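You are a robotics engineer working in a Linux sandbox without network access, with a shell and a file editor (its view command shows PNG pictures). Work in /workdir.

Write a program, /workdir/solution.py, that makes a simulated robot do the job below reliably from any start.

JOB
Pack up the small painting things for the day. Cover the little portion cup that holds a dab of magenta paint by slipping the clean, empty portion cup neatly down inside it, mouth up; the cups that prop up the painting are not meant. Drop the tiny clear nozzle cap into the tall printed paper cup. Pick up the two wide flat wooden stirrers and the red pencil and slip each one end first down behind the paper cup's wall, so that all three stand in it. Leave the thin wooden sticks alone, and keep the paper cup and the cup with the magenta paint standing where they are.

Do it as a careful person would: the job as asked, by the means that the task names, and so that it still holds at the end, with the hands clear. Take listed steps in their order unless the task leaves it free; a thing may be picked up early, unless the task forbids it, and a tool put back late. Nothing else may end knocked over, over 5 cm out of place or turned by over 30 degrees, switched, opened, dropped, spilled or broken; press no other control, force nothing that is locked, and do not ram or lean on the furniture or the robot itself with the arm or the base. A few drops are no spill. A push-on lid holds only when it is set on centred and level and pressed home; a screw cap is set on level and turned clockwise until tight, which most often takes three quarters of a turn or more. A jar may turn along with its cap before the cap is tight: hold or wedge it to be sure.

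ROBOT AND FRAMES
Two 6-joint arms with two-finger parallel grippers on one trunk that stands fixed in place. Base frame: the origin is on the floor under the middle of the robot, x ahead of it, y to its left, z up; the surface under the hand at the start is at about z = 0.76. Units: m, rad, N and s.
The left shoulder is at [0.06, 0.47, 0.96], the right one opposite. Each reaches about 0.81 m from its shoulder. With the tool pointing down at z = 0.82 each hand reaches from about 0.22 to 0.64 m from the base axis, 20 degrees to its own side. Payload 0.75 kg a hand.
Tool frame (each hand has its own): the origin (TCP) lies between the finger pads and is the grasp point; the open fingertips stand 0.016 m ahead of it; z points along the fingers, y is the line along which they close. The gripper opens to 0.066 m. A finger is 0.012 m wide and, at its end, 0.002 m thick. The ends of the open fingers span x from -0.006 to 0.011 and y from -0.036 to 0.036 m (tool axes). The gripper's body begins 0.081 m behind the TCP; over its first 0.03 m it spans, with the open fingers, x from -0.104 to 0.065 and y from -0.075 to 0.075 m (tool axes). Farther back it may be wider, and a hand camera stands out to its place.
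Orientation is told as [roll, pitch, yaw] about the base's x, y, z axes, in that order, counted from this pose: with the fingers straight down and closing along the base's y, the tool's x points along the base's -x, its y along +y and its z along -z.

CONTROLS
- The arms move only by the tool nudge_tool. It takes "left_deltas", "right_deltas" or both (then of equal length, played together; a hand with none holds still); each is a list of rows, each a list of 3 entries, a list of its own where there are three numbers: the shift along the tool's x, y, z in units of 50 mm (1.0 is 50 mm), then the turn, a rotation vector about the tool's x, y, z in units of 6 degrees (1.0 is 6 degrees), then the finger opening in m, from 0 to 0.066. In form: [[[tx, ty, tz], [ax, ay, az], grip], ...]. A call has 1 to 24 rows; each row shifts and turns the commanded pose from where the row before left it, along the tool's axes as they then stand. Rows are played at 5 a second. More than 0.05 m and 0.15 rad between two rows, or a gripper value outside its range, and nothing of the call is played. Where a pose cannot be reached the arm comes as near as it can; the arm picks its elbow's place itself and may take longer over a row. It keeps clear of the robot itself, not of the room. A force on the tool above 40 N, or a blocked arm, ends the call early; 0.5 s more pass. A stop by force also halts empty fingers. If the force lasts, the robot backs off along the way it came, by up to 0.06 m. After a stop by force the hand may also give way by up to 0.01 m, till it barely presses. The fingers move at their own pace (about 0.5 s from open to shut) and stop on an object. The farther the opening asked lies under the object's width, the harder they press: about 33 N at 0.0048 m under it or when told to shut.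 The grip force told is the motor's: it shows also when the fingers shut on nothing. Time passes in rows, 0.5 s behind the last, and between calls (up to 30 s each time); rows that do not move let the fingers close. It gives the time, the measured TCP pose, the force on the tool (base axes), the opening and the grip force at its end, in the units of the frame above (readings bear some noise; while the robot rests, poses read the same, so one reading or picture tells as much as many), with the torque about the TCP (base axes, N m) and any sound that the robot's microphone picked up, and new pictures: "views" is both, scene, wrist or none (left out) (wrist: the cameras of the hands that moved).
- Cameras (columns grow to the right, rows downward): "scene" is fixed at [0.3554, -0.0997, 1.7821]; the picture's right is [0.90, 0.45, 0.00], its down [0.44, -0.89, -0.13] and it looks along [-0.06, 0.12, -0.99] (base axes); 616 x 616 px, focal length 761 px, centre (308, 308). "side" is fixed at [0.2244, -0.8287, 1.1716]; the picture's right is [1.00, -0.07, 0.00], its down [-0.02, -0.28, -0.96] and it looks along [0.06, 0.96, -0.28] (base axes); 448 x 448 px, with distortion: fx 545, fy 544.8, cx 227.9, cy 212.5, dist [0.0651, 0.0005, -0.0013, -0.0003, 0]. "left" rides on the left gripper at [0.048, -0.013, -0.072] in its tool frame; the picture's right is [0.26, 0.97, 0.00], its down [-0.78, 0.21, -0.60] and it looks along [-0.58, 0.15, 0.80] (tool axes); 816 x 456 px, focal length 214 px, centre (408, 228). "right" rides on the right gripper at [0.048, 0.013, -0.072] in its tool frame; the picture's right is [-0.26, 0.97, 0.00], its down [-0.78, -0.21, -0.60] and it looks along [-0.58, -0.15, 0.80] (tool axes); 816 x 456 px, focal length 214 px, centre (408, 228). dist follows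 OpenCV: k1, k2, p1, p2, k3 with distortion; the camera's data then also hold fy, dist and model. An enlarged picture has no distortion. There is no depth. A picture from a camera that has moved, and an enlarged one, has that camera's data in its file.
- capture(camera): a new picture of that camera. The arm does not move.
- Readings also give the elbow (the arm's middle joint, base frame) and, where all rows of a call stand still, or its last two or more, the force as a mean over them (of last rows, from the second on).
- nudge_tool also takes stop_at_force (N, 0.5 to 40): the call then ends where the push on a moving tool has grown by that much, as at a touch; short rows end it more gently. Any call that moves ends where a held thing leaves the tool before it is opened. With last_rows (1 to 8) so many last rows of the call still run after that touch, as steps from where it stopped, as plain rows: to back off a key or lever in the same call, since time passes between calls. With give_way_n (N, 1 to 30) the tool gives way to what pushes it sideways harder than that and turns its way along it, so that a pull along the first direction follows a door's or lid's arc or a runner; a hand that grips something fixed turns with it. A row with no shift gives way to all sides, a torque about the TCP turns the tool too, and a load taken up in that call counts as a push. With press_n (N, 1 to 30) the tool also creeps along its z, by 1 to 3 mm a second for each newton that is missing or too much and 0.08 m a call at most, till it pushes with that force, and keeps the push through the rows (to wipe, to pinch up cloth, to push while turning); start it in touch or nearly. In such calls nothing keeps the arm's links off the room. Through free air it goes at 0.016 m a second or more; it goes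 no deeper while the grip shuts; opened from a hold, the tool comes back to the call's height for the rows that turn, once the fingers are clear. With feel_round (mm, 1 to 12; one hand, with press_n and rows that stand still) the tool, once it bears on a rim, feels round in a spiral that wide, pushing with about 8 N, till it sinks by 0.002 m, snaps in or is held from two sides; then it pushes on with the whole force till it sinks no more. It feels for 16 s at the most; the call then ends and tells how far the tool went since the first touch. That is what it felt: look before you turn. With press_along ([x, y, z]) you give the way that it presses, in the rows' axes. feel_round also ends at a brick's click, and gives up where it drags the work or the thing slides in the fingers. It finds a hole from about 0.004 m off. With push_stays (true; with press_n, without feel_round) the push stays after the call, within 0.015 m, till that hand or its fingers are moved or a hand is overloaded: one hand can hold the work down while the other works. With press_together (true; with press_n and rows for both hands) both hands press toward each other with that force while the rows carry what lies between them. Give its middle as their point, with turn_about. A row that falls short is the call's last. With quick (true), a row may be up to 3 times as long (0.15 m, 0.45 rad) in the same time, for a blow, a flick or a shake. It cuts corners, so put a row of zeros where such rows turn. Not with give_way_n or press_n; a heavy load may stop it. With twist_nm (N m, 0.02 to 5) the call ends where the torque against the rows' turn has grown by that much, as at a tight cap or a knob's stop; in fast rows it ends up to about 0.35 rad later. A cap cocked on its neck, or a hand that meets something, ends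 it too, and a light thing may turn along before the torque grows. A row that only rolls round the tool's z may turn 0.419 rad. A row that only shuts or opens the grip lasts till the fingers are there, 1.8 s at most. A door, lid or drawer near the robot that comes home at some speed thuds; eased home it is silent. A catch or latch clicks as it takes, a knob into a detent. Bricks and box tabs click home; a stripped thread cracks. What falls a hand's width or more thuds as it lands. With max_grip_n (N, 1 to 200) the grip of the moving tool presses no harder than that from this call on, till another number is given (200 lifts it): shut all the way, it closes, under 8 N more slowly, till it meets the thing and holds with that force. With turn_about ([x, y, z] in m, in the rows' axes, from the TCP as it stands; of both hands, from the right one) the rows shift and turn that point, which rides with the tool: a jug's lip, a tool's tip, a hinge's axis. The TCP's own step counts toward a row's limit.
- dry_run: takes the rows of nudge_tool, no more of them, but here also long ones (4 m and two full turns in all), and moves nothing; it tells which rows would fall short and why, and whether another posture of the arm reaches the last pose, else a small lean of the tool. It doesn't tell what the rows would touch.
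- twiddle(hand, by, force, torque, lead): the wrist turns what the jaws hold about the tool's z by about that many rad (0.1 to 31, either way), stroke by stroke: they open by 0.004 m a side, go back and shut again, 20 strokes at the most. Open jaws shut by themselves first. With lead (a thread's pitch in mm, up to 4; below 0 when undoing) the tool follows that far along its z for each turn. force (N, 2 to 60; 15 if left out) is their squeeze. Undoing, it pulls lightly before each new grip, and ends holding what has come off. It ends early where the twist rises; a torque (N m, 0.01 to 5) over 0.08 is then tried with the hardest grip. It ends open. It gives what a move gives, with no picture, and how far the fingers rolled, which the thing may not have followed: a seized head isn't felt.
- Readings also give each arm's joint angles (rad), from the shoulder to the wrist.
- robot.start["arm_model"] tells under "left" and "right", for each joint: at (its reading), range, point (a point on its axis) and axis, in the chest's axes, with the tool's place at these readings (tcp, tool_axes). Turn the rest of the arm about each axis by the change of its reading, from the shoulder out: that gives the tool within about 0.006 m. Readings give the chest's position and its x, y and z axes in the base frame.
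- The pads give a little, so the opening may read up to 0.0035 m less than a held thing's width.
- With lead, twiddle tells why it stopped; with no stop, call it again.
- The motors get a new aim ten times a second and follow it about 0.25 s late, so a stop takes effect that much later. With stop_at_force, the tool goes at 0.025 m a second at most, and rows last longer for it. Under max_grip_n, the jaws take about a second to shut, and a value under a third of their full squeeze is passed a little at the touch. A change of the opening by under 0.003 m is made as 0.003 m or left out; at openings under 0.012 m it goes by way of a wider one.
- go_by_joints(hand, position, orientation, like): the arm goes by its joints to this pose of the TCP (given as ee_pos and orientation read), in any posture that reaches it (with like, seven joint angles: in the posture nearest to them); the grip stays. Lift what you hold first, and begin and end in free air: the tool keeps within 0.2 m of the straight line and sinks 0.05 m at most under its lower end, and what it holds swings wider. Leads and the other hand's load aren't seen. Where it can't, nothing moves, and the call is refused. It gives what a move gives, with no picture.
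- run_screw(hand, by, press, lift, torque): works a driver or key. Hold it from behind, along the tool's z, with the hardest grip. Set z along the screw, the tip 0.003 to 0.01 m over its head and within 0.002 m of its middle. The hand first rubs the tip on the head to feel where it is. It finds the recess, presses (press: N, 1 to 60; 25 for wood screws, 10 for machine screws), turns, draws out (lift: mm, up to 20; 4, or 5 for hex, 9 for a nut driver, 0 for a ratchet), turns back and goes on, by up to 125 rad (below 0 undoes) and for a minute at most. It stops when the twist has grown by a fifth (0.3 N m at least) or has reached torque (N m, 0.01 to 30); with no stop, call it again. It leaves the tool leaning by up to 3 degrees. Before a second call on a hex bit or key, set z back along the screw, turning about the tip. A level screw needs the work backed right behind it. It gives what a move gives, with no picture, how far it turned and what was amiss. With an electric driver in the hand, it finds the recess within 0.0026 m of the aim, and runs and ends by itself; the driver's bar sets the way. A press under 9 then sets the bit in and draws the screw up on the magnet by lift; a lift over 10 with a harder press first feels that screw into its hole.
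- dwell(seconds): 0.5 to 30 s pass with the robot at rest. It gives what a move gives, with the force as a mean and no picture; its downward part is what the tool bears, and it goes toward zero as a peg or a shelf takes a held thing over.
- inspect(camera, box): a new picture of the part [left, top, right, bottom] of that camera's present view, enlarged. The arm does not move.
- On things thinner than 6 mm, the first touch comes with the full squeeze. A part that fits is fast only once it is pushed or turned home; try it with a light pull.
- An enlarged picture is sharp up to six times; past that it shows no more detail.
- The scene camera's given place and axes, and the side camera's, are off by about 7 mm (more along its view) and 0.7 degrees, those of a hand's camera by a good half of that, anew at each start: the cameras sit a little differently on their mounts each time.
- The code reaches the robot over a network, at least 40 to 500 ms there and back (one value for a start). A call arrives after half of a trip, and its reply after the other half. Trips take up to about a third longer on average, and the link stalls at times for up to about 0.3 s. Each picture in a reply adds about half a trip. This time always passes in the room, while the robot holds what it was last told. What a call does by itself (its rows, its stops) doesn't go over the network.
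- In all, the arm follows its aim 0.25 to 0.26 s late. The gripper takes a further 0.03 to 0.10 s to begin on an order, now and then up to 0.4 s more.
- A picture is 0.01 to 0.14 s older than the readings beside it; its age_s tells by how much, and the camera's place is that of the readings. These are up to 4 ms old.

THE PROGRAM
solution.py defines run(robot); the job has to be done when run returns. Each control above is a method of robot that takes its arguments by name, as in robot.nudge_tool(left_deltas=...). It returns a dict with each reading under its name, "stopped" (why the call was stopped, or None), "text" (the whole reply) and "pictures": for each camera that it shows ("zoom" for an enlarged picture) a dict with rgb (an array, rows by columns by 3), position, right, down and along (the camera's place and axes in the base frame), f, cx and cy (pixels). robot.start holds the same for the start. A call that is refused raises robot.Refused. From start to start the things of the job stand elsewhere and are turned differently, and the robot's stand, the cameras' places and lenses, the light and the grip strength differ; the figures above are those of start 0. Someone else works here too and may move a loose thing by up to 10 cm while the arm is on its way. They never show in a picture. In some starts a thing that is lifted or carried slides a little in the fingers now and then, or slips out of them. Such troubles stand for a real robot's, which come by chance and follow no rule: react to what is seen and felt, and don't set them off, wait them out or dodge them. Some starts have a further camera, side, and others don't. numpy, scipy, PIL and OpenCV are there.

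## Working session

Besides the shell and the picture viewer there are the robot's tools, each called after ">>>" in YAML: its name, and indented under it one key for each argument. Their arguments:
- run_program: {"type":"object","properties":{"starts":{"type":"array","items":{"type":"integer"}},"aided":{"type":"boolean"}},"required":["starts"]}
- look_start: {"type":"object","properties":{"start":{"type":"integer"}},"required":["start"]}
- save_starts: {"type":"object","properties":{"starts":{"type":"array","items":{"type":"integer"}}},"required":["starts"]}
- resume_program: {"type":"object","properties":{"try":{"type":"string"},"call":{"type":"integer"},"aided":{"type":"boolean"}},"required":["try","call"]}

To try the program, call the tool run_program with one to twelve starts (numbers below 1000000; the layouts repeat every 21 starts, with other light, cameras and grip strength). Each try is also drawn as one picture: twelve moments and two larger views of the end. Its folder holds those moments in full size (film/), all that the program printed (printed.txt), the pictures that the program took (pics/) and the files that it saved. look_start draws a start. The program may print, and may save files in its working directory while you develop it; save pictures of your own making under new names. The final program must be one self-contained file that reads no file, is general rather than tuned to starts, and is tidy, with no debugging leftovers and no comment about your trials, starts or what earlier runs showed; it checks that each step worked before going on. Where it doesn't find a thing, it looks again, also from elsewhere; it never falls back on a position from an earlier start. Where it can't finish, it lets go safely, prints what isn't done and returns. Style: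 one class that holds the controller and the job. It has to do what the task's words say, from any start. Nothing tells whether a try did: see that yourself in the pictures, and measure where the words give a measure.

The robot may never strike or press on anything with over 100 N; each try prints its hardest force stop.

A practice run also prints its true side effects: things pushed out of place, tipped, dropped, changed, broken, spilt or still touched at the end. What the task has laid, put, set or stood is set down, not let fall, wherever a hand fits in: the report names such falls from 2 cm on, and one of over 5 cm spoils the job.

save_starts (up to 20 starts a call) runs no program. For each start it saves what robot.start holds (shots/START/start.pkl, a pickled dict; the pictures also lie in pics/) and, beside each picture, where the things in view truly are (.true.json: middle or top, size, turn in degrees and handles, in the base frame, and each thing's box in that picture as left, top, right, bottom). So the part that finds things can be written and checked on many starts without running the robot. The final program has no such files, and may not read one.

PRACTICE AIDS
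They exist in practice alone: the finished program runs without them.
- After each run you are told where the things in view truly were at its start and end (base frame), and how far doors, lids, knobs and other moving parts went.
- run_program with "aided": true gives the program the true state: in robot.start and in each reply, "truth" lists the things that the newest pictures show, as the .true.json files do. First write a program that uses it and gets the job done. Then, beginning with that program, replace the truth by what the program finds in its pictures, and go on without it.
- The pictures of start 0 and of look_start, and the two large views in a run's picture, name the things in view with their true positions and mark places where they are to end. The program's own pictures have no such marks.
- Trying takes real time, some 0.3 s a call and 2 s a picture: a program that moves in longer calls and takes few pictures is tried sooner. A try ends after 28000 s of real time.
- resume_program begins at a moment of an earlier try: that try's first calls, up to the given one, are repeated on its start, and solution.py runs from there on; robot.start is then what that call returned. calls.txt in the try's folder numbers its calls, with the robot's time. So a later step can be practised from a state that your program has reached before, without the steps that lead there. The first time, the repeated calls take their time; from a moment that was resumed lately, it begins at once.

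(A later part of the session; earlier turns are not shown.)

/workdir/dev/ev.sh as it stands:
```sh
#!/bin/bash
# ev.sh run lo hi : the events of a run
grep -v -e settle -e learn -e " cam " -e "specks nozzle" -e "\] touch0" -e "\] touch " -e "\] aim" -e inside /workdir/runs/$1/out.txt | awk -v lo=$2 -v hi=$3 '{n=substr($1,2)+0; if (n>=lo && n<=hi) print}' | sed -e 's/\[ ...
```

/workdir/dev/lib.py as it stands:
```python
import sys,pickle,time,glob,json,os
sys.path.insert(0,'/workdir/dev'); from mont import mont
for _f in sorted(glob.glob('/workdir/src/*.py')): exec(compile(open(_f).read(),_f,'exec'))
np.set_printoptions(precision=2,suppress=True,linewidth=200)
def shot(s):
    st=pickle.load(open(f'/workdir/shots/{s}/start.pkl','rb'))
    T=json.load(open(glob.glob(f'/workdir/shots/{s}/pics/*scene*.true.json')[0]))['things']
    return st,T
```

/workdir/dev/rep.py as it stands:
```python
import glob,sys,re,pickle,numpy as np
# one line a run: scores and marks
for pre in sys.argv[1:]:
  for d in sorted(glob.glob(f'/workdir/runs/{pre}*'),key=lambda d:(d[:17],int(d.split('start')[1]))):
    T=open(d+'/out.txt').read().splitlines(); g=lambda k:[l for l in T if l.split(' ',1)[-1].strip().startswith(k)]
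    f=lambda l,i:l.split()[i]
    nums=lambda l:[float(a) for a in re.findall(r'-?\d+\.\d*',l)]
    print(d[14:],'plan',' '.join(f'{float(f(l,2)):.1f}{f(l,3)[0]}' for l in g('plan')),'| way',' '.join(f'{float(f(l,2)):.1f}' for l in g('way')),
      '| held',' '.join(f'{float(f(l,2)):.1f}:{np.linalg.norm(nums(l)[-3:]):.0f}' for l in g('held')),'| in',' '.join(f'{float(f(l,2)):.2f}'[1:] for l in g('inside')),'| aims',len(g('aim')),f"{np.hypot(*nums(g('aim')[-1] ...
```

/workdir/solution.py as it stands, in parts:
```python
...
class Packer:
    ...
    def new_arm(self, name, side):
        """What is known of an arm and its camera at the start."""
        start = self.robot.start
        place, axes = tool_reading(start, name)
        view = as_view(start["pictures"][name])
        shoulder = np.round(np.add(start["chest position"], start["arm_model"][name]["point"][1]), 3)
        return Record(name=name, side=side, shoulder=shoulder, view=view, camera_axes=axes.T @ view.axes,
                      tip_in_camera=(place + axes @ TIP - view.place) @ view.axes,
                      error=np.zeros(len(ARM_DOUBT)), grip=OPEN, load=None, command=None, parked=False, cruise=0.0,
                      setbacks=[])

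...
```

```bash
cd /workdir; cat src/a_geom.py
```

```text
"""Packs up the small painting things with a two-armed robot.

The overhead camera finds the things. The hand cameras calibrate the arms against marks on the
table and measure each thing again from close by. Lengths are in m, angles in rad.
"""
from collections import Counter
from functools import partial
from itertools import product
from types import SimpleNamespace as Record

import cv2
import numpy as np
from scipy import ndimage
from scipy.optimize import least_squares
from scipy.spatial.transform import Rotation

# ---------------------------------------------------------------------------- the things

TABLE = 0.76
TABLE_FRONT = 0.25                          # nearer to the robot than this, a thing may fall off
UP = np.array([0.0, 0.0, 1.0])
PORTION = Record(foot=0.015, wall=0.0192, rim=0.0205, bead=0.0012, mouth=0.018, height=0.0343, width=0.041, thick=0.041)
PAPER = Record(foot=0.031, rim=0.045, mouth=0.0415, height=0.112, floor=0.003)
CAP = Record(foot=0.0077, wall=0.008, rim=0.0079, bead=0.0001, height=0.027, width=0.016, thick=0.016)
STIRRER = Record(length=0.150, painted=0.150, width=0.018, thick=0.002)
PENCIL = Record(length=0.172, painted=0.135, width=0.0076, thick=0.0076)
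PAINT_CUP, CLEAN_CUP, PAPER_CUP = "cup with the paint", "clean cup", "paper cup"
NOZZLE_CAP, WIDE_STIRRER, RED_PENCIL = "nozzle cap", "wide stirrer", "pencil"
NESTED = 0.022                              # how much higher the inner portion cup stands
STICK_INSET = 0.018                         # a stick is held this far from its end
STICK_DROP = 0.008                          # and let go this far over the cup's floor
STICK_GAP = 0.008                           # between a stick and each open finger
WORKPLACE, WORK_HALF = np.array([0.42, 0.0, TABLE]), 0.38    # the part of the table that is searched

# ---------------------------------------------------------------------------- the robot

DOWN = np.diag([-1.0, 1.0, -1.0])           # tool axes at zero roll, pitch and yaw
UPPER_ARM = np.array([0.05955, 0.0, 0.3])
FOREARM, HAND = 0.3, 0.2
TIP = np.array([0.0023, 0.0, 0.016])        # middle between the fingertips, tool frame
TIP_HALF_WIDTH = 0.006
OPEN = 0.066
STAND_FRONT, STAND_TOP = 0.19, 0.84         # the platform that carries the arms
# Postures that keep clear of the joints' ends, a straight wrist and a stretched elbow,
# at which the joints' friction reads as a large force.
JOINTS_LOW = np.array([-2.9, -1.5, 0.85, -2.2, 0.4, -2.9])
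JOINTS_HIGH = np.array([2.9, 1.15, 2.7, 2.2, 2.1, 2.9])
REVERSAL_SCATTER = np.array([0.0015, 0.005, 0.003, 0.002, 0.002, 0.003])
# How far an arm may be off: joint zeros, sag of three joints, shoulder, fingertips, camera axes.
ARM_DOUBT = np.repeat([0.025, 0.01, 0.0015, 0.0007, 0.005], [6, 3, 3, 3, 3])
SCENE_DOUBT = np.repeat([0.006, 0.009], 3)


def rot(vector):
    return Rotation.from_rotvec(vector).as_matrix()


def unrot(matrix):
    return Rotation.from_matrix(matrix).as_rotvec()


def swing(yaw, pitch):
    """The rotations by pitch about y and then by yaw about z."""
    yaw, pitch = np.broadcast_arrays(yaw, pitch)
    a, b, c, d = np.cos(yaw), np.sin(yaw), np.cos(pitch), np.sin(pitch)
    return np.stack([a * c, -b, a * d, b * c, a, b * d, -d, 0 * d, c], -1).reshape(*yaw.shape, 3, 3)


def unit(vector):
    return vector / np.linalg.norm(vector, axis=-1, keepdims=True)


def turn_onto(a, b):
    """The least rotation that points a the way of b."""
    axis = np.cross(unit(a), unit(b))
    return rot(unit(axis + 1e-12) * np.arctan2(np.linalg.norm(axis), unit(a) @ unit(b)))


def heading(angle):
    """The level unit vectors at these angles about z."""
    return np.stack([np.cos(angle), np.sin(angle), np.zeros_like(angle)], -1)


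def frame_along(way):
    """Axes whose z points this way and whose y is level."""
    return swing(np.arctan2(way[1], way[0]), np.arctan2(np.hypot(way[0], way[1]), way[2]))


def circle(centre, radius, count=24, axis=UP):
    return centre + radius * heading(np.linspace(0, 2 * np.pi, count, endpoint=False)) @ frame_along(axis).T


def at_height(point, z):
    return np.array([point[0], point[1], z])


def level_gap(a, b):
    return float(np.hypot(*(a - b)[:2]))


def segment_distance(points, a, b):
    along = np.clip((points - a) @ (b - a) / ((b - a) @ (b - a)), 0, 1)
    return np.linalg.norm(points - a - along[..., None] * (b - a), axis=-1)


def standing(name, shape, foot):
    return Record(name=name, shape=shape, ends=foot + np.outer([0, shape.height], UP))


def axis_of(thing):
    return unit(thing.ends[1] - thing.ends[0])


def radii(shape):
    return (shape.width / 2,) * 2 if shape in (STIRRER, PENCIL) else (shape.foot, shape.rim)


def outline(thing, pad):
    """Points whose hull covers the thing."""
    way = axis_of(thing)
    return np.vstack([circle(end + sign * pad * way * (way[2] < 0.5), radius + pad, axis=way)
                      for end, radius, sign in zip(thing.ends, radii(thing.shape), (-1, 1))])


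def is_flat(thing):
    return thing.shape in (STIRRER, PENCIL) and thing.ends[:, 2].max() < TABLE + 0.02


def stands_on_table(thing):
    return axis_of(thing)[2] > 0.9 and thing.ends[0, 2] < TABLE + 0.005


def is_stacked(thing):
    return bool(thing.ends[:, 2].min() > TABLE + PORTION.foot + 0.003)


def is_nested(inner, outer):
    offset = inner.ends[1] - outer.ends[1] - UP * NESTED
    return abs(offset[2]) < 0.0035 and np.linalg.norm(offset) < 0.008 and axis_of(inner)[2] > 0.99


def tool_axes(yaw, lean):
    """Fingers down and closing along a level line; a positive lean points them to the tool's x."""
    return swing(yaw, lean) @ DOWN


def links(q):
    """The upper arm and the forearm as vectors, and the tool's axes, at these joint angles."""
    waist, shoulder, elbow, twist, wrist, roll = np.moveaxis(q, -1, 0)
    fore = swing(waist, shoulder + elbow)
    return swing(waist, shoulder) @ UPPER_ARM, fore[..., 2] * FOREARM, fore @ swing(twist, wrist) @ swing(roll, 0)


def forward(shoulder, q):
    upper, fore, axes = links(q)
    return shoulder + upper + fore + HAND * axes[..., 2], axes


def inverse(shoulder, place, axes):
    """Joint angles for tool poses, elbow up. Out of reach, the elbow comes out stretched."""
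    wrist = place - HAND * axes[..., 2] - shoulder
    upper, kink = np.linalg.norm(UPPER_ARM), np.arctan2(UPPER_ARM[0], UPPER_ARM[2])
    cos = ((wrist ** 2).sum(-1) - upper ** 2 - FOREARM ** 2) / (2 * upper * FOREARM)
    bend = np.arccos(np.clip(cos, -1, 1))
    waist = np.arctan2(wrist[..., 1], wrist[..., 0])
    pitch = (np.arctan2(np.hypot(wrist[..., 0], wrist[..., 1]), wrist[..., 2])
             - np.arctan2(FOREARM * np.sin(bend), upper + FOREARM * np.cos(bend)))
    m = swing(waist, pitch + bend).swapaxes(-1, -2) @ axes
    return np.stack([waist, pitch - kink, bend + kink,
                     np.arctan2(m[..., 1, 2], m[..., 0, 2]), np.arccos(np.clip(m[..., 2, 2], -1, 1)),
                     np.arctan2(m[..., 2, 1], -m[..., 2, 0])], -1)


def joint_margin(q):
    return np.minimum(q - JOINTS_LOW, JOINTS_HIGH - q).min(-1)


def levers(q):
    """The level lever arms by which gravity loads the shoulder, the elbow and the wrist."""
    upper, fore, axes = links(q)
    out = heading(q[..., 0])
    parts = [(link * out).sum(-1) for link in (upper, fore, axes[..., 2] * HAND / 2)]
    return np.stack([sum(parts), sum(parts[1:]), parts[2]], -1)


def friction_band(q):
    """By how much the command leads each joint while that turns backward, and while forward."""
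    shoulder, elbow, wrist = levers(q)
    low = [-3.0, -84 * shoulder, -3 - 35 * elbow, -3.0, -4 - 37 * wrist, -4.0]
    high = [3.0, 10 - 31 * shoulder, 5 - 17 * elbow, 3.0, 4 - 37 * wrist, 4.0]
    return np.array(low) / 1000, np.array(high) / 1000


def correction(q, goal, forward_last, weights):
    """Turns of those few joints that bring the tool nearest to its pose at the goal.

    A joint that has to turn back through its friction lands less exactly, so it may be left out.
    """
    place, axes = forward(np.zeros(3), np.vstack([q, q + 1e-4 * np.eye(6), goal]))
    shifts = np.hstack([place[1:] - place[0], unrot(axes[1:] @ axes[0].T)]) * weights
    slopes, wanted = shifts[:6].T / 1e-4, shifts[6]
    best = np.linalg.norm(wanted) ** 2, np.zeros(6)
    for chosen in list(product([False, True], repeat=6))[1:]:
        turns = np.linalg.lstsq(slopes * chosen, wanted, rcond=1e-3)[0] * chosen
        scatter = np.where((turns > 0) == forward_last, 0.0007, REVERSAL_SCATTER) * chosen
        miss = ((slopes @ turns - wanted) ** 2).sum() + ((slopes * scatter) ** 2).sum()
        best = min(best, (miss, turns), key=lambda option: option[0])
    return best[1]


def joint_bias(q, error):
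    """True less read joint angles, for an arm with this error."""
    bias = np.zeros(np.shape(q)) + error[:6]
    bias[..., [1, 2, 4]] += levers(q) * error[6:9]
    return bias


def true_pose(arm, q, error):
    """Where the tool truly is when the joints read q."""
    place, axes = forward(arm.shoulder + error[9:12], q + joint_bias(q, error))
    return place + axes @ error[12:15], axes


def joints_for(arm, place, axes):
    """What the joints read when the tool truly is at this pose."""
    q = inverse(arm.shoulder + arm.error[9:12], place - axes @ arm.error[12:15], axes)
    return q - joint_bias(q, arm.error)


def camera_pose(arm, q, error):
    place, axes = true_pose(arm, q, error)
    camera = axes @ rot(error[15:]) @ arm.camera_axes
    return place + axes @ TIP - camera @ arm.tip_in_camera, camera
```

>>> run_program:
  starts: [66,87,83,69,73,74,75,76,77,78,79,80]

```text
start 66: the program ran to its end; ended at 458 s after 229 calls; force stops 0; side effects: none; picture: runs/029_start66/film.png
truly, at the start (base frame, m): clean portion cup middle [0.5, 0.05, 0.777], turned -90.0 degrees; clean portion cup middle [0.428, 0.055, 0.777], turned 123.0 degrees; nozzle cap middle [0.374, -0.011, 0.775], turned -110.0 degrees; paper cup middle [0.52, -0.06, 0.816], turned -90.0 degrees; wide stirrer middle [0.506, 0.188, 0.761], turned -21.0 degrees; wide stirrer middle [0.433, 0.126, 0.761], turned 170.0 degrees; pencil middle [0.491, -0.172, 0.764], turned -12.0 degrees
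truly, at the end (base frame, m): clean portion cup middle [0.428, 0.055, 0.799], turned -89.0 degrees; clean portion cup middle [0.427, 0.056, 0.777], turned 124.0 degrees; nozzle cap middle [0.531, -0.049, 0.78], turned -137.0 degrees; paper cup middle [0.52, -0.06, 0.816], turned -90.0 degrees; wide stirrer middle [0.535, -0.056, 0.83], turned 172.0 degrees; wide stirrer middle [0.514, -0.087, 0.836], turned -86.0 degrees; pencil middle [0.55, -0.07, 0.849], turned 165.0 degrees; lid middle [0.65, -0.45, 0.842], turned -90.0 degrees

start 87: the program ran to its end; ended at 450 s after 262 calls; force stops 0; side effects: none; picture: runs/029_start87/film.png
truly, at the start (base frame, m): clean portion cup middle [0.5, 0.05, 0.777], turned -90.0 degrees; clean portion cup middle [0.428, 0.055, 0.777], turned 123.0 degrees; nozzle cap middle [0.374, -0.011, 0.775], turned -110.0 degrees; paper cup middle [0.52, -0.06, 0.816], turned -90.0 degrees; wide stirrer middle [0.506, 0.188, 0.761], turned -21.0 degrees; wide stirrer middle [0.433, 0.126, 0.761], turned 170.0 degrees; pencil middle [0.491, -0.172, 0.764], turned -12.0 degrees
truly, at the end (base frame, m): clean portion cup middle [0.427, 0.055, 0.799], turned -90.0 degrees; clean portion cup middle [0.427, 0.055, 0.777], turned 123.0 degrees; nozzle cap middle [0.53, -0.07, 0.772], turned 147.0 degrees; paper cup middle [0.52, -0.06, 0.816], turned -90.0 degrees; wide stirrer middle [0.496, -0.067, 0.838], turned 8.0 degrees; wide stirrer middle [0.506, -0.038, 0.836], turned 112.0 degrees; pencil middle [0.546, -0.04, 0.849], turned -139.0 degrees; lid middle [0.65, -0.45, 0.842], turned -90.0 degrees
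Setback: the right arm stopped: stopped in row 10 (right hand): the held thing left the tool; the commanded pose is now the measured one.
Setback: the right arm stopped: stopped in row 8 (right hand): the held thing left the tool; the commanded pose is now the measured one.

start 83: the program ran to its end; ended at 393 s after 216 calls; force stops 0; side effects: none; picture: runs/029_start83/film.png
truly, at the start (base frame, m): clean portion cup middle [0.5, 0.05, 0.777], turned -90.0 degrees; clean portion cup middle [0.422, 0.049, 0.777], turned 34.0 degrees; nozzle cap middle [0.369, -0.001, 0.775], turned 116.0 degrees; paper cup middle [0.52, -0.06, 0.816], turned -90.0 degrees; wide stirrer middle [0.508, 0.163, 0.761], turned 174.0 degrees; wide stirrer middle [0.455, 0.125, 0.761], turned 174.0 degrees; pencil middle [0.508, -0.184, 0.764], turned 9.0 degrees
truly, at the end (base frame, m): clean portion cup middle [0.42, 0.049, 0.799], turned -90.0 degrees; clean portion cup middle [0.42, 0.049, 0.777], turned 33.0 degrees; nozzle cap middle [0.539, -0.055, 0.78], turned 118.0 degrees; paper cup middle [0.52, -0.06, 0.816], turned -90.0 degrees; wide stirrer middle [0.523, -0.029, 0.838], turned 94.0 degrees; wide stirrer middle [0.496, -0.05, 0.836], turned 160.0 degrees; pencil middle [0.535, -0.09, 0.849], turned 125.0 degrees

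start 69: the program ran to its end; ended at 461 s after 254 calls; force stops 0; side effects: none; picture: runs/029_start69/film.png
truly, at the start (base frame, m): clean portion cup middle [0.442, -0.007, 0.777], turned -54.0 degrees; clean portion cup middle [0.337, 0.005, 0.777], turned 97.0 degrees; nozzle cap middle [0.295, -0.18, 0.775], turned -62.0 degrees; paper cup middle [0.421, -0.106, 0.816], turned 6.0 degrees; wide stirrer middle [0.43, 0.136, 0.761], turned 177.0 degrees; wide stirrer middle [0.39, 0.07, 0.761], turned 0.0 degrees; pencil middle [0.461, -0.22, 0.764], turned 25.0 degrees
truly, at the end (base frame, m): clean portion cup middle [0.335, 0.006, 0.799], turned -35.0 degrees; clean portion cup middle [0.335, 0.006, 0.777], turned 96.0 degrees; nozzle cap middle [0.436, -0.105, 0.78], turned -36.0 degrees; paper cup middle [0.421, -0.106, 0.816], turned 6.0 degrees; wide stirrer middle [0.412, -0.137, 0.839], turned -108.0 degrees; wide stirrer middle [0.409, -0.09, 0.832], turned -63.0 degrees; pencil middle [0.427, -0.073, 0.85], turned 77.0 degrees; lid middle [0.6, -0.5, 0.842], turned -90.0 degrees; black paint tub middle [0.6, -0.5, 0.803], turned -90.0 degrees
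Setback: the left arm stopped: stopped in row 7 (left hand): the held thing left the tool; the commanded pose is now the measured one.

start 73: the program ran to its end; ended at 415 s after 240 calls; force stops 0; side effects: none; picture: runs/029_start73/film.png
truly, at the start (base frame, m): clean portion cup middle [0.449, -0.014, 0.777], turned 147.0 degrees; clean portion cup middle [0.358, 0.003, 0.777], turned -89.0 degrees; nozzle cap middle [0.299, -0.151, 0.775], turned 160.0 degrees; paper cup middle [0.47, -0.11, 0.816], turned -90.0 degrees; wide stirrer middle [0.456, 0.133, 0.761], turned -179.0 degrees; wide stirrer middle [0.383, 0.063, 0.761], turned 178.0 degrees; pencil middle [0.45, -0.24, 0.764], turned -90.0 degrees
truly, at the end (base frame, m): clean portion cup middle [0.357, 0.003, 0.799], turned 165.0 degrees; clean portion cup middle [0.356, 0.003, 0.777], turned -90.0 degrees; nozzle cap middle [0.481, -0.098, 0.78], turned 162.0 degrees; paper cup middle [0.47, -0.11, 0.816], turned -90.0 degrees; wide stirrer middle [0.479, -0.138, 0.838], turned -102.0 degrees; wide stirrer middle [0.444, -0.117, 0.84], turned -164.0 degrees; pencil middle [0.456, -0.081, 0.849], turned 110.0 degrees; lid middle [0.6, -0.5, 0.842], turned -90.0 degrees; black paint tub middle [0.6, -0.5, 0.803], turned -90.0 degrees

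start 74: the program ran to its end; ended at 452 s after 266 calls; force stops 0; side effects: none; picture: runs/029_start74/film.png
truly, at the start (base frame, m): clean portion cup middle [0.438, 0.036, 0.777], turned 88.0 degrees; clean portion cup middle [0.345, 0.044, 0.777], turned 107.0 degrees; nozzle cap middle [0.392, -0.133, 0.775], turned 16.0 degrees; paper cup middle [0.46, -0.047, 0.816], turned 1.0 degrees; wide stirrer middle [0.45, 0.17, 0.761], turned 0.0 degrees; wide stirrer middle [0.401, 0.113, 0.761], turned 168.0 degrees; pencil middle [0.45, -0.19, 0.764], turned -90.0 degrees; lid middle [0.6, -0.45, 0.842], turned -90.0 degrees
truly, at the end (base frame, m): clean portion cup middle [0.345, 0.044, 0.799], turned 86.0 degrees; clean portion cup middle [0.345, 0.044, 0.777], turned 107.0 degrees; nozzle cap middle [0.464, -0.028, 0.78], turned 0.0 degrees; paper cup middle [0.46, -0.047, 0.816], turned 1.0 degrees; wide stirrer middle [0.485, -0.05, 0.838], turned -158.0 degrees; wide stirrer middle [0.44, -0.063, 0.835], turned -140.0 degrees; pencil middle [0.471, -0.062, 0.841], turned -53.0 degrees; lid middle [0.6, -0.45, 0.842], turned -90.0 degrees; black paint tub middle [0.6, -0.45, 0.803], turned -90.0 degrees
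Setback: the right arm stopped: stopped in row 9 (right hand): the held thing left the tool; the commanded pose is now the measured one.

start 75: the program ran to its end; ended at 404 s after 227 calls; force stops 0; side effects: none; picture: runs/029_start75/film.png
truly, at the start (base frame, m): clean portion cup middle [0.445, 0.096, 0.777], turned 117.0 degrees; clean portion cup middle [0.334, 0.083, 0.777], turned -37.0 degrees; nozzle cap middle [0.328, -0.038, 0.775], turned -127.0 degrees; paper cup middle [0.47, -0.01, 0.816], turned -90.0 degrees; wide stirrer middle [0.45, 0.22, 0.761], turned 0.0 degrees; wide stirrer middle [0.372, 0.161, 0.761], turned 14.0 degrees; pencil middle [0.45, -0.14, 0.764], turned -90.0 degrees
truly, at the end (base frame, m): clean portion cup middle [0.335, 0.083, 0.799], turned 117.0 degrees; clean portion cup middle [0.335, 0.083, 0.777], turned -38.0 degrees; nozzle cap middle [0.468, -0.012, 0.772], turned 169.0 degrees; paper cup middle [0.47, -0.01, 0.816], turned -90.0 degrees; wide stirrer middle [0.448, 0.009, 0.839], turned -42.0 degrees; wide stirrer middle [0.464, 0.015, 0.839], turned 146.0 degrees; pencil middle [0.502, -0.011, 0.85], turned -2.0 degrees; lid middle [0.6, -0.4, 0.842], turned -90.0 degrees; black paint tub middle [0.6, -0.4, 0.803], turned -90.0 degrees

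start 76: the program ran to its end; ended at 458 s after 238 calls; force stops 0; side effects: none; picture: runs/029_start76/film.png
truly, at the start (base frame, m): clean portion cup middle [0.45, 0.1, 0.777], turned -90.0 degrees; clean portion cup middle [0.383, 0.102, 0.777], turned 40.0 degrees; nozzle cap middle [0.334, 0.013, 0.775], turned 11.0 degrees; paper cup middle [0.463, 0.002, 0.816], turned -19.0 degrees; wide stirrer middle [0.45, 0.22, 0.761], turned 0.0 degrees; wide stirrer middle [0.39, 0.17, 0.761], turned 0.0 degrees; pencil middle [0.454, -0.117, 0.764], turned 164.0 degrees
truly, at the end (base frame, m): clean portion cup middle [0.383, 0.102, 0.799], turned -89.0 degrees; clean portion cup middle [0.383, 0.102, 0.777], turned 39.0 degrees; nozzle cap middle [0.454, 0.002, 0.772], turned -100.0 degrees; paper cup middle [0.463, 0.002, 0.816], turned -19.0 degrees; wide stirrer middle [0.467, 0.033, 0.838], turned -94.0 degrees; wide stirrer middle [0.489, -0.014, 0.838], turned -11.0 degrees; pencil middle [0.493, 0.013, 0.849], turned 38.0 degrees; lid middle [0.6, -0.4, 0.842], turned -90.0 degrees; black paint tub middle [0.6, -0.4, 0.803], turned -90.0 degrees
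Setback: the pencil is not where it was.

start 77: the program ran to its end; ended at 468 s after 244 calls; force stops 0; side effects: none; picture: runs/029_start77/film.png
truly, at the start (base frame, m): clean portion cup middle [0.435, 0.08, 0.777], turned -65.0 degrees; clean portion cup middle [0.348, 0.071, 0.777], turned 60.0 degrees; nozzle cap middle [0.29, 0.042, 0.775], turned -154.0 degrees; paper cup middle [0.47, -0.01, 0.816], turned -90.0 degrees; wide stirrer middle [0.45, 0.22, 0.761], turned 0.0 degrees; wide stirrer middle [0.392, 0.167, 0.761], turned -163.0 degrees; pencil middle [0.45, -0.14, 0.764], turned -90.0 degrees
truly, at the end (base frame, m): clean portion cup middle [0.349, 0.073, 0.799], turned -104.0 degrees; clean portion cup middle [0.349, 0.073, 0.777], turned 61.0 degrees; nozzle cap middle [0.46, -0.011, 0.772], turned -64.0 degrees; paper cup middle [0.47, -0.01, 0.816], turned -90.0 degrees; wide stirrer middle [0.469, 0.017, 0.839], turned -65.0 degrees; wide stirrer middle [0.497, -0.002, 0.84], turned 10.0 degrees; pencil middle [0.474, -0.041, 0.849], turned -83.0 degrees; lid middle [0.6, -0.4, 0.842], turned -90.0 degrees; black paint tub middle [0.6, -0.4, 0.803], turned -90.0 degrees
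Setback: the clean cup is not where it was.

start 78: the program ran to its end; ended at 416 s after 220 calls; force stops 0; side effects: none; picture: runs/029_start78/film.png
truly, at the start (base frame, m): clean portion cup middle [0.45, 0.05, 0.777], turned -90.0 degrees; clean portion cup middle [0.377, 0.054, 0.777], turned 84.0 degrees; nozzle cap middle [0.339, -0.027, 0.775], turned -110.0 degrees; paper cup middle [0.456, -0.044, 0.816], turned -23.0 degrees; wide stirrer middle [0.45, 0.17, 0.761], turned 0.0 degrees; wide stirrer middle [0.39, 0.12, 0.761], turned 0.0 degrees; pencil middle [0.472, -0.206, 0.764], turned -42.0 degrees; small riser cup middle [0.679, 0.103, 0.78], turned -90.0 degrees
truly, at the end (base frame, m): clean portion cup middle [0.377, 0.054, 0.799], turned -95.0 degrees; clean portion cup middle [0.377, 0.054, 0.777], turned 85.0 degrees; nozzle cap middle [0.453, -0.049, 0.772], turned 148.0 degrees; paper cup middle [0.456, -0.044, 0.816], turned -23.0 degrees; wide stirrer middle [0.486, -0.044, 0.838], turned 173.0 degrees; wide stirrer middle [0.43, -0.028, 0.839], turned -18.0 degrees; pencil middle [0.481, -0.063, 0.85], turned -43.0 degrees; lid middle [0.6, -0.45, 0.842], turned -90.0 degrees; black paint tub middle [0.6, -0.45, 0.803], turned -90.0 degrees

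start 79: the program ran to its end; ended at 507 s after 235 calls; force stops 0; side effects: none; picture: runs/029_start79/film.png
truly, at the start (base frame, m): clean portion cup middle [0.396, 0.034, 0.777], turned -8.0 degrees; clean portion cup middle [0.305, 0.021, 0.777], turned -169.0 degrees; nozzle cap middle [0.322, -0.2, 0.775], turned 156.0 degrees; paper cup middle [0.393, -0.052, 0.816], turned 92.0 degrees; wide stirrer middle [0.4, 0.174, 0.761], turned 27.0 degrees; wide stirrer middle [0.34, 0.12, 0.761], turned 0.0 degrees; pencil middle [0.41, -0.203, 0.764], turned -76.0 degrees; small riser cup middle [0.626, -0.045, 0.78], turned -90.0 degrees
truly, at the end (base frame, m): clean portion cup middle [0.305, 0.021, 0.799], turned -5.0 degrees; clean portion cup middle [0.305, 0.021, 0.777], turned -169.0 degrees; nozzle cap middle [0.409, -0.039, 0.78], turned -176.0 degrees; paper cup middle [0.393, -0.052, 0.816], turned 92.0 degrees; wide stirrer middle [0.379, -0.067, 0.833], turned 38.0 degrees; wide stirrer middle [0.402, -0.082, 0.838], turned 91.0 degrees; pencil middle [0.369, -0.032, 0.848], turned 153.0 degrees; lid middle [0.55, -0.45, 0.842], turned -90.0 degrees; black paint tub middle [0.55, -0.45, 0.803], turned -90.0 degrees
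Setback: the wide stirrer is not where it was.

start 80: the program ran to its end; ended at 446 s after 220 calls; force stops 0; side effects: none; picture: runs/029_start80/film.png
truly, at the start (base frame, m): clean portion cup middle [0.456, 0.04, 0.777], turned 170.0 degrees; clean portion cup middle [0.337, 0.032, 0.777], turned 53.0 degrees; nozzle cap middle [0.391, 0.048, 0.775], turned 12.0 degrees; paper cup middle [0.47, -0.06, 0.816], turned -90.0 degrees; wide stirrer middle [0.444, 0.181, 0.761], turned 2.0 degrees; wide stirrer middle [0.38, 0.125, 0.761], turned -152.0 degrees; pencil middle [0.45, -0.19, 0.764], turned -90.0 degrees; small riser cup middle [0.679, 0.103, 0.78], turned -90.0 degrees
truly, at the end (base frame, m): clean portion cup middle [0.337, 0.032, 0.799], turned 167.0 degrees; clean portion cup middle [0.337, 0.032, 0.777], turned 53.0 degrees; nozzle cap middle [0.461, -0.053, 0.772], turned -132.0 degrees; paper cup middle [0.47, -0.06, 0.816], turned -90.0 degrees; wide stirrer middle [0.479, -0.089, 0.838], turned 71.0 degrees; wide stirrer middle [0.493, -0.042, 0.839], turned -150.0 degrees; pencil middle [0.447, -0.082, 0.849], turned -163.0 degrees; lid middle [0.6, -0.45, 0.842], turned -90.0 degrees; black paint tub middle [0.6, -0.45, 0.803], turned -90.0 degrees
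```

```bash
cd /workdir; cp -r src dev/src_ctx8; python3 dev/rep.py 029; python3 dev/rep.py 028; cat dev/t44.py
```

```text
029_start66 plan -0.1l -0.2r -0.7l -0.7l -0.9r | way -0.6 -0.6 -0.9 | held 0.8:5 0.8:4 0.9:0 | in .43 .46 .45 .38 .20 | aims 3 0.9 |  cup int cap rer rer cil
029_start69 plan -0.1l -0.1r -0.3l -0.6l -0.8l -0.4r | way -0.3 -0.4 -0.4 | held 0.9:6 0.8:4 0.6:3 | in .54 .48 .48 .47 .42 .43 | aims 3 0.8 |  cup int cap rer rer cil
029_start73 plan -0.1l -0.1r -0.5l -0.6l -0.8r | way -0.5 -0.5 -0.8 | held 0.8:4 0.9:2 0.7:5 | in .41 .46 .43 .42 .42 | aims 3 0.9 |  cup int cap rer rer cil
029_start74 plan -0.0l -0.1r -0.5l -0.6l -0.8r -1.2r | way -0.5 -0.4 -0.6 -0.9 | held 0.9:13 0.9:4 0.9:5 0.9:3 | in .48 .12 .14 .13 .15 .11 | aims 3 0.6 |  cup int cap rer rer cil
029_start75 plan -0.0l -0.2r -1.1l -1.1l -1.0r | way -1.1 -1.1 -1.0 | held 0.9:1 0.8:10 1.0:3 | in .36 .32 .31 .33 .35 | aims 3 0.5 |  cup int cap rer rer cil
029_start76 plan -0.0l -0.2l -0.7l -0.7l -1.0r -1.3l | way -0.7 -0.7 -0.8 | held 0.9:4 0.8:3 0.9:4 | in .60 .42 .42 .45 .46 .47 | aims 3 0.1 |  cup int cap rer rer cil
029_start77 plan -0.0l -0.5l -0.2r -0.5l -0.9l -1.0r | way -0.5 -0.8 -1.0 | held 0.9:1 0.8:11 0.9:5 | in .47 .38 .42 .41 .42 | aims 5 0.8 |  cup int cap rer rer cil
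029_start78 plan -0.0l -0.1r -0.8l -1.1l -0.9r | way -0.8 -1.0 -0.8 -0.8 | held 0.8:2 0.8:17 0.8:1 0.6:3 | in .50 .31 .30 .33 .34 | aims 3 0.1 |  cup int cap rer rer cil
029_start79 plan -0.0l -0.1r -0.2l -0.3l -0.4l -0.2r | way -0.2 -0.3 -0.2 -0.1 | held 0.9:4 0.7:3 0.9:16 0.9:3 | in .38 .38 .39 .38 .34 .35 | aims 3 0.7 |  cup int cap rer rer cil
029_start80 plan -0.0l -0.5l -0.6l -0.6l -0.9r | way -0.6 -0.6 -0.9 | held 0.8:3 0.7:5 0.6:3 | in .32 .47 .48 .48 .55 | aims 3 0.5 |  cup int cap rer rer cil
029_start83 plan -0.1l -0.2r -0.7l -0.8l -0.8r | way -0.6 -0.7 -0.8 | held 0.9:1 0.9:5 0.9:2 | in .37 .35 .29 .31 .34 | aims 3 0.6 |  cup int cap rer rer cil
029_start87 plan -0.1l -0.2r -0.9l -1.1l -1.1r -1.4r -1.7r | way -0.8 -1.0 -1.3 | held 0.8:9 0.9:4 0.9:1 | in .41 .40 .41 .42 .42 .42 .40 | aims 3 0.4 |  cup int cap rer rer cil
028_start51 plan -0.0l -0.1r -0.2l -0.2l -0.3r | way -0.2 -0.2 -0.3 | held 0.9:2 0.7:1 0.9:6 | in .44 .45 .44 .45 .46 | aims 3 0.8 |  cup int cap rer rer cil
028_start63 plan -0.0l -0.2r -0.2l -0.8l -1.2r | way -0.2 -0.7 -0.7 | held 0.8:2 0.9:3 0.9:6 | in .50 .45 .44 .45 .45 | aims 3 0.3 |  cup int cap rer rer cil
028_start64 plan -0.1l -0.4r -0.5l -0.7l -0.9l -0.8r | way -0.6 -0.8 -0.7 | held 0.9:1 0.9:3 0.9:3 | in .49 .44 .41 .43 .44 .43 | aims 3 0.2 |  cup int cap rer rer cil
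028_start65 plan -0.0l -0.2l -0.2r -0.2l -0.2l -0.3r | way -0.2 -0.2 -0.3 | held 0.9:4 0.9:4 0.9:2 | in .46 .42 .40 .41 .39 | aims 3 0.2 |  cup int cap rer rer cil
028_start66 plan -0.1l -2.1r -2.3r -2.3r -2.3r -2.3r -0.2r -0.9l -1.1l -1.1r | way -0.9 -1.0 -1.3 | held 0.8:4 0.8:3 0.9:1 | in .38 .34 .33 .33 .30 | aims 0  |  cap rer rer cil
028_start67 plan -0.0l -0.1r -1.0l -0.9l -1.2l -1.1r | way -1.0 -1.1 -1.0 | held 0.8:3 0.7:4 0.9:2 | in .46 .33 .33 .32 .34 .36 | aims 6 0.3 |  cup int cap rer rer cil
028_start68 plan -0.0l -1.3l -0.1r -0.2l -0.3l -0.2r | way -0.2 -0.2 -0.2 | held 0.9:4 0.8:5 0.9:2 | in .48 .39 .37 .38 .36 | aims 3 0.7 |  cup int cap rer rer cil
028_start69 plan -0.1l -0.1r -0.2l -1.3l -1.6r | way -0.2 -1.2 -1.2 | held 0.9:4 1.0:10 0.9:1 | in .47 .46 .35 .30 .32 | aims 3 0.4 |  cup int cap rer rer cil
028_start70 plan -0.0l -0.2r -0.6l -0.8l -1.2r | way -0.6 -0.8 -1.1 | held 0.9:2 0.7:2 0.9:2 | in .51 .46 .46 .48 .46 | aims 3 0.0 |  cup int cap rer rer cil
028_start71 plan -0.1l -0.1r -0.6l -0.8l -0.9r | way -0.6 -0.8 -0.9 -0.8 | held 0.7:5 0.9:10 0.9:52 0.9:11 | in .42 .38 .38 .37 .36 | aims 3 0.6 |  cup int cap rer rer cil
028_start72 plan -0.0l -0.1r -0.2l -0.2l -0.9r -0.6r | way -0.2 -0.2 -0.4 | held 0.7:4 0.7:6 1.0:1 | in .42 .38 .28 .38 .39 .35 | aims 3 0.5 |  cup int cap rer rer cil
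028_start93 plan -0.0l -0.1r -0.2l -0.3l -0.4r -1.1r | way -0.2 -0.2 -0.9 | held 0.6:2 0.7:1 0.6:5 | in .46 .47 .47 .48 .48 .45 | aims 3 1.0 |  cup int cap rer rer cil
import glob,re,numpy as np,collections
M=collections.defaultdict(list)
for d in sorted(glob.glob('/workdir/runs/01[5-8]_*')+glob.glob('/workdir/runs/02[6-9]_*')+glob.glob('/workdir/runs/03*')):
    prev=''
    for l in open(d+'/out.txt'):
        tag=d[14:].replace('_start',':')+l.split()[0]
        if m:=re.match(r'\[\d+\] find_again (.*?) (-?[\d.]+) ',l): M['again '+m[1]+(' nested' if prev=='lower' else '')].append((float(m[2]),tag))
        if m:=re.match(r'\[\d+\] aim ([\d.]+) ([\d.]+)',l): M['upper'].append((float(m[1]),tag)); M['lower'].append((float(m[2]),tag))
        if m:=re.match(r'\[\d+\] held ([\d.]+)',l): M['held'].append((float(m[1]),tag))
        if m:=re.match(r'\[\d+\] survey (\d+)',l): M['marks'].append((int(m[1]),tag))
        if m:=re.match(r'\[\d+\] learn \[(.*?)\] median ([\d.]+) ([\d.]+)',l): M['inliers'].append((float(m[3]),tag)); M['sightings'].append((len(m[1].split(',')),tag))
        if len(l.split())>1 and 'settle' not in l: prev=l.split()[1]
for k,v in M.items(): v.sort(); print(k,len(v),'median',v[len(v)//2][0],' '.join(f'{a:.2f}@{t}' for a,t in v[:7]))
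```

View /workdir/runs/029_start66/film.png

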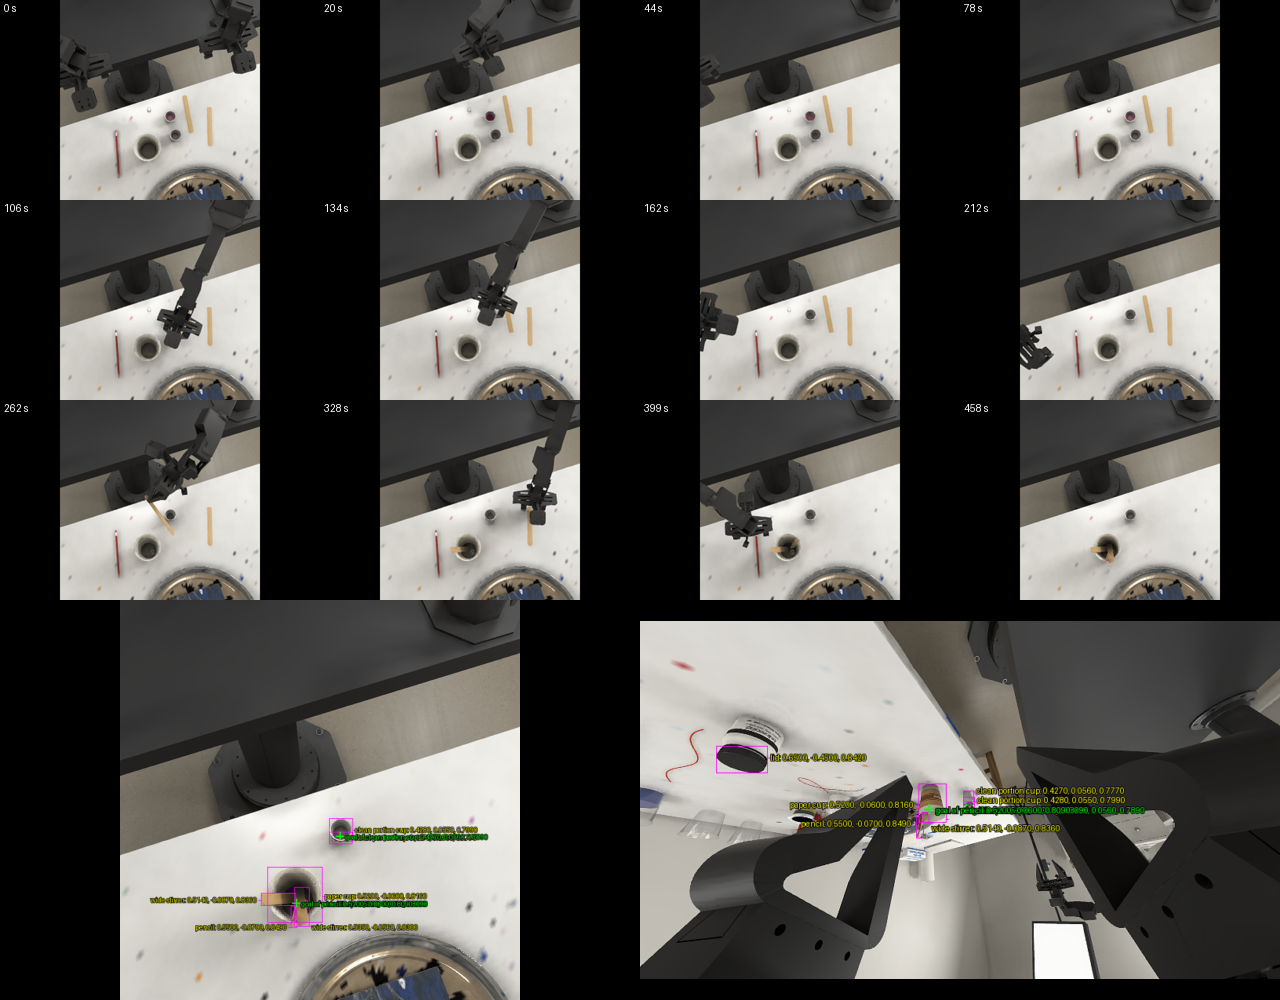

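```bash
cd /workdir; cat dev/state.py; dev/ev.sh 028_start66 0 110; sed -n 55,90p runs/028_start66/calls.txt | cut -c1-150; python3 dev/t44.py
```

```text
exec(open('/workdir/dev/lib.py').read())
SH={PAINT_CUP:PORTION,CLEAN_CUP:PORTION,PAPER_CUP:PAPER,NOZZLE_CAP:CAP,**STICKS}
def state(run,n):
    L=pickle.load(open(f'/workdir/runs/{run}/log.pkl','rb'))
    P=Packer(Record(start=L[0][4])); S=[e for e in L if e[0]=='survey']; e=next((e for e in S if e[1]>=n),S[-1])
    P.overhead=Record(**e[3]); P.fixed=fixed_obstacles(P.overhead)
    for name,x in e[4]['things']:
        t=Record(name=name,shape=SH[name],ends=x); (P.packed if name in STICKS and not is_flat(t) else P.loose).append(t)
    for a in P.arms: a.q=inverse(a.shoulder,*own_pose(a,*PARKED))
    P.trace=lambda *a: print('  ',*a)
    return P
Mishap=Packer.Mishap
[4] survey 49 er cup[513 -58] paint[420 58] an cup[493 52] tirrer[425 130] tirrer[499 191] pencil[ 486 -170] le cap[364 -7] | packed 4.6
[40] survey 45 er cup[522 -61] paint[431 54] an cup[503 49] tirrer[436 126] tirrer[509 188] pencil[ 498 -173] le cap[376 -11] | packed 4.6
[40] plan -0.115 left [ 0.37 -0.21 -0.91] [ 0.4 -0.14 -0.91]
[44] find_again clean cup 0.987 
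[46] find_again clean cup 0.067 
[46] MISHAP the clean cup is not where it was
[53] survey 50 er cup[521 -60] an cup[574 -6] paint[430 55] tirrer[435 126] tirrer[508 188] pencil[ 497 -173] le cap[375 -11] | packed 4.6
[53] plan -2.102 right [ 0.35 0.61 -0.71] [ 0.66 0.24 -0.71]
[58] find_again clean cup 0.256 
[58] MISHAP the clean cup is not where it was
[66] survey 50 er cup[520 -61] an cup[573 -6] paint[429 54] tirrer[434 126] tirrer[507 187] pencil[ 496 -174] le cap[374 -11] | packed 4.4
[66] plan -2.319 right [ 0.66 0.24 -0.71] [ 0.66 0.24 -0.71]
[66] MISHAP no hand can get at the clean cup
[68] survey 45 er cup[520 -61] an cup[573 -6] paint[429 54] tirrer[434 126] tirrer[507 187] pencil[ 496 -174] le cap[374 -11] | packed 4.4
[68] plan -2.319 right [ 0.66 0.24 -0.71] [ 0.66 0.24 -0.71]
[68] MISHAP no hand can get at the clean cup
[70] survey 45 er cup[520 -61] an cup[573 -6] paint[429 54] tirrer[434 126] tirrer[507 188] pencil[ 496 -174] le cap[374 -11] | packed 4.2
[70] plan -2.319 right [ 0.66 0.24 -0.71] [ 0.66 0.24 -0.71]
[70] MISHAP no hand can get at the clean cup
[72] survey 43 er cup[520 -61] an cup[573 -6] paint[429 54] tirrer[434 126] tirrer[507 187] pencil[ 496 -174] le cap[374 -11] | packed 4.3
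[72] plan -2.319 right [ 0.66 0.24 -0.71] [ 0.66 0.24 -0.71]
[72] MISHAP no hand can get at the clean cup
[74] survey 44 er cup[520 -61] an cup[573 -6] paint[429 54] tirrer[434 126] tirrer[507 187] pencil[ 496 -174] le cap[374 -11] | packed 4.3
[74] plan -0.183 right [ 0.01 0.09 -1. ] [ 0.25 0.43 -0.87]
[78] find_again nozzle cap 0.555 
[80] find_again nozzle cap 0.48 
[83] taken right [373.9 -14.21 780.44] w 14.6 F [-5.4 -7.2 4.8] 6.7
[87] find_again paper cup 0.462 
[89] in right [523.85 -51.87 871.97] w 14.6 F [4.4 4.1 6.4] 6.0
[100] survey 46 er cup[521 -61] an cup[573 -6] paint[429 55] tirrer[434 126] tirrer[507 188] pencil[ 496 -173] | packed cap 5.4
[100] plan -0.93 left 1 -1 0.0
[103] find_again wide stirrer 0.979 
[105] find_again wide stirrer 0.987 
55 132.5 s nudge_tool
56 134.3 s nudge_tool
57 134.6 s capture
58 135.6 s inspect
59 136.9 s nudge_tool
60 138.4 s nudge_tool
61 140.4 s nudge_tool
62 144.8 s nudge_tool
63 149.3 s nudge_tool
64 150.4 s go_by_joints
65 150.7 s capture
66 154.2 s inspect
67 156.1 s capture
68 159.5 s inspect
69 161.5 s capture
70 164.9 s inspect
71 166.8 s capture
72 170.1 s inspect
73 172.1 s capture
74 175.5 s inspect
75 182.6 s nudge_tool
76 187.8 s nudge_tool
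77 188.1 s capture
78 189.1 s inspect
79 192.6 s nudge_tool
80 193.0 s inspect
81 195.0 s nudge_tool
82 197.8 s nudge_tool
83 201.1 s nudge_tool
84 201.4 s inspect
85 204.0 s nudge_tool
86 207.4 s nudge_tool
87 207.7 s inspect
88 210.2 s nudge_tool
89 212.6 s nudge_tool
90 212.9 s inspect
marks 631 median 32 14.00@016:3[243] 14.00@016:3[284] 14.00@017:25[195] 15.00@017:25[161] 16.00@016:3[195] 17.00@017:25[126] 18.00@015:18[252]
inliers 615 median 0.96 0.88@017:21[60] 0.89@015:19[253] 0.89@015:19[212] 0.89@028:68[38] 0.89@018:21[38] 0.89@016:2[645] 0.89@017:21[37]
sightings 615 median 13 8.00@026:49[38] 9.00@017:25[32] 10.00@015:18[32] 10.00@015:18[34] 10.00@015:19[32] 10.00@015:19[34] 10.00@015:20[34]
again clean cup 191 median 0.985 0.02@026:49[46] 0.03@016:0[158] 0.03@016:4[173] 0.04@016:2[190] 0.05@016:2[94] 0.06@016:2[236] 0.06@016:3[104]
again cup with the paint 77 median 0.931 0.85@026:39[53] 0.85@028:65[68] 0.87@018:35[52] 0.87@029:79[56] 0.87@018:33[53] 0.87@027:61[56] 0.88@018:30[52]
upper 235 median 0.491 0.18@017:21[144] 0.18@017:21[96] 0.19@017:21[70] 0.21@017:21[47] 0.21@017:21[121] 0.35@027:58[56] 0.36@027:58[59]
lower 235 median 0.261 0.19@026:44[71] 0.19@026:39[65] 0.20@026:44[78] 0.20@017:23[70] 0.20@026:42[66] 0.20@029:77[83] 0.21@029:79[68]
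again clean cup nested 69 median 0.551 0.41@029:77[103] 0.43@026:44[84] 0.44@017:23[76] 0.46@018:31[68] 0.47@026:48[66] 0.47@027:52[84] 0.48@017:27[62]
again nozzle cap 173 median 0.441 0.01@018:21[85] 0.02@018:32[88] 0.07@016:2[372] 0.08@016:2[407] 0.09@016:2[337] 0.09@016:2[301] 0.12@027:51[146]
again paper cup 107 median 0.583 0.15@016:4[450] 0.16@016:4[407] 0.17@016:4[325] 0.17@016:4[365] 0.17@016:2[497] 0.17@016:4[278] 0.19@016:2[618]
again wide stirrer 375 median 0.696 0.00@015:20[143] 0.00@016:2[527] 0.00@017:27[136] 0.00@018:35[224] 0.00@018:35[248] 0.00@018:35[271] 0.00@018:35[295]
held 243 median 0.845 0.34@027:59[176] 0.53@017:21[430] 0.56@029:69[239] 0.56@026:47[127] 0.56@018:37[220] 0.56@029:78[205] 0.57@017:21[269]
again pencil 168 median 0.681 0.00@018:31[181] 0.00@029:76[184] 0.47@015:19[256] 0.47@018:37[203] 0.48@018:29[246] 0.49@018:32[201] 0.50@029:77[213]
```

```bash
cd /workdir; cat dev/build.sh; python3 - <<'E'
import pickle
L=pickle.load(open('/workdir/runs/028_start66/log.pkl','rb')); s=L[0][4]
print(s.keys()); print({k:s['arm_model'][k]['point'][1] for k in ('left','right')}, s['chest position'])
E
cat > dev/resume.py <<'E'


class Resumed:
    def __init__(s, robot):
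        s.r, s.Refused = robot, robot.Refused
        pics = {c: robot.capture(camera=c)['pictures'][c] for c in ('scene', 'left', 'right')}
        s.start = dict(robot.dwell(seconds=0.5)); s.start['pictures'] = pics
        s.start['arm_model'] = robot.start.get('arm_model') or MODEL
    def __getattr__(s, name):
        return getattr(s.r, name)
_run = run
def run(robot):
    _run(Resumed(robot))
E
python3 - <<'E'
import pickle
L=pickle.load(open('/workdir/runs/028_start66/log.pkl','rb')); s=L[0][4]
open('/workdir/dev/resume.py','a').write('MODEL = '+repr({k:{'point':[None,list(s['arm_model'][k]['point'][1])]} for k in ('left','right')})+'\n')
E
dev/build.sh dev/hooks.py dev/resume.py; tail -5 solution.py
```

```text
#!/bin/bash
cd /workdir; cat src/*.py "$@" > solution.py; python3 -m py_compile solution.py && wc -l solution.py
dict_keys(['stopped', 'text', 'time_s', 'left_ee_pos', 'left_orientation', 'left_ft_force', 'left_torque', 'left_width', 'left_gripper_force', 'left_joint angles', 'left_elbow', 'right_ee_pos', 'right_orientation', 'right_ft_force', 'right_torque', 'right_width', 'right_gripper_force', 'right_joint angles', 'right_elbow', 'chest position', 'chest axes', 'pictures', 'arm_model'])
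{'left': [0.06, 0.47, 0.0], 'right': [0.06, -0.47, 0.0]} [-0.0001, 0.0002, 0.9601]
1970 solution.py
        return getattr(s.r, name)
_run = run
def run(robot):
    _run(Resumed(robot))
MODEL = {'left': {'point': [None, [0.06, 0.47, 0.0]]}, 'right': {'point': [None, [0.06, -0.47, 0.0]]}}
```

>>> resume_program:
  try: "028_start66"
  call: 52

```text
start 66: the program ran to its end; ended at 561 s after 203 calls; force stops 0; side effects: none; picture: runs/030_start66/film.png
truly, at the start (base frame, m): clean portion cup middle [0.5, 0.05, 0.777], turned -90.0 degrees; clean portion cup middle [0.428, 0.055, 0.777], turned 123.0 degrees; nozzle cap middle [0.374, -0.011, 0.775], turned -110.0 degrees; paper cup middle [0.52, -0.06, 0.816], turned -90.0 degrees; wide stirrer middle [0.506, 0.188, 0.761], turned -21.0 degrees; wide stirrer middle [0.433, 0.126, 0.761], turned 170.0 degrees; pencil middle [0.491, -0.172, 0.764], turned -12.0 degrees
truly, at the end (base frame, m): clean portion cup middle [0.572, -0.005, 0.777], turned -91.0 degrees; clean portion cup middle [0.428, 0.055, 0.777], turned 123.0 degrees; nozzle cap middle [0.521, -0.073, 0.772], turned 112.0 degrees; paper cup middle [0.519, -0.06, 0.816], turned -92.0 degrees; wide stirrer middle [0.501, -0.042, 0.836], turned -33.0 degrees; wide stirrer middle [0.506, -0.039, 0.836], turned 142.0 degrees; pencil middle [0.542, -0.041, 0.848], turned -126.0 degrees; lid middle [0.65, -0.45, 0.842], turned -90.0 degrees
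Setback: the clean cup is not where it was.
Setback: no hand can get at the clean cup.
Setback: no hand can get at the clean cup.
Setback: no hand can get at the clean cup.
Setback: no hand can get at the clean cup.
Setback: no hand can get at the clean cup.
Not done: the clean cup is not packed.
```

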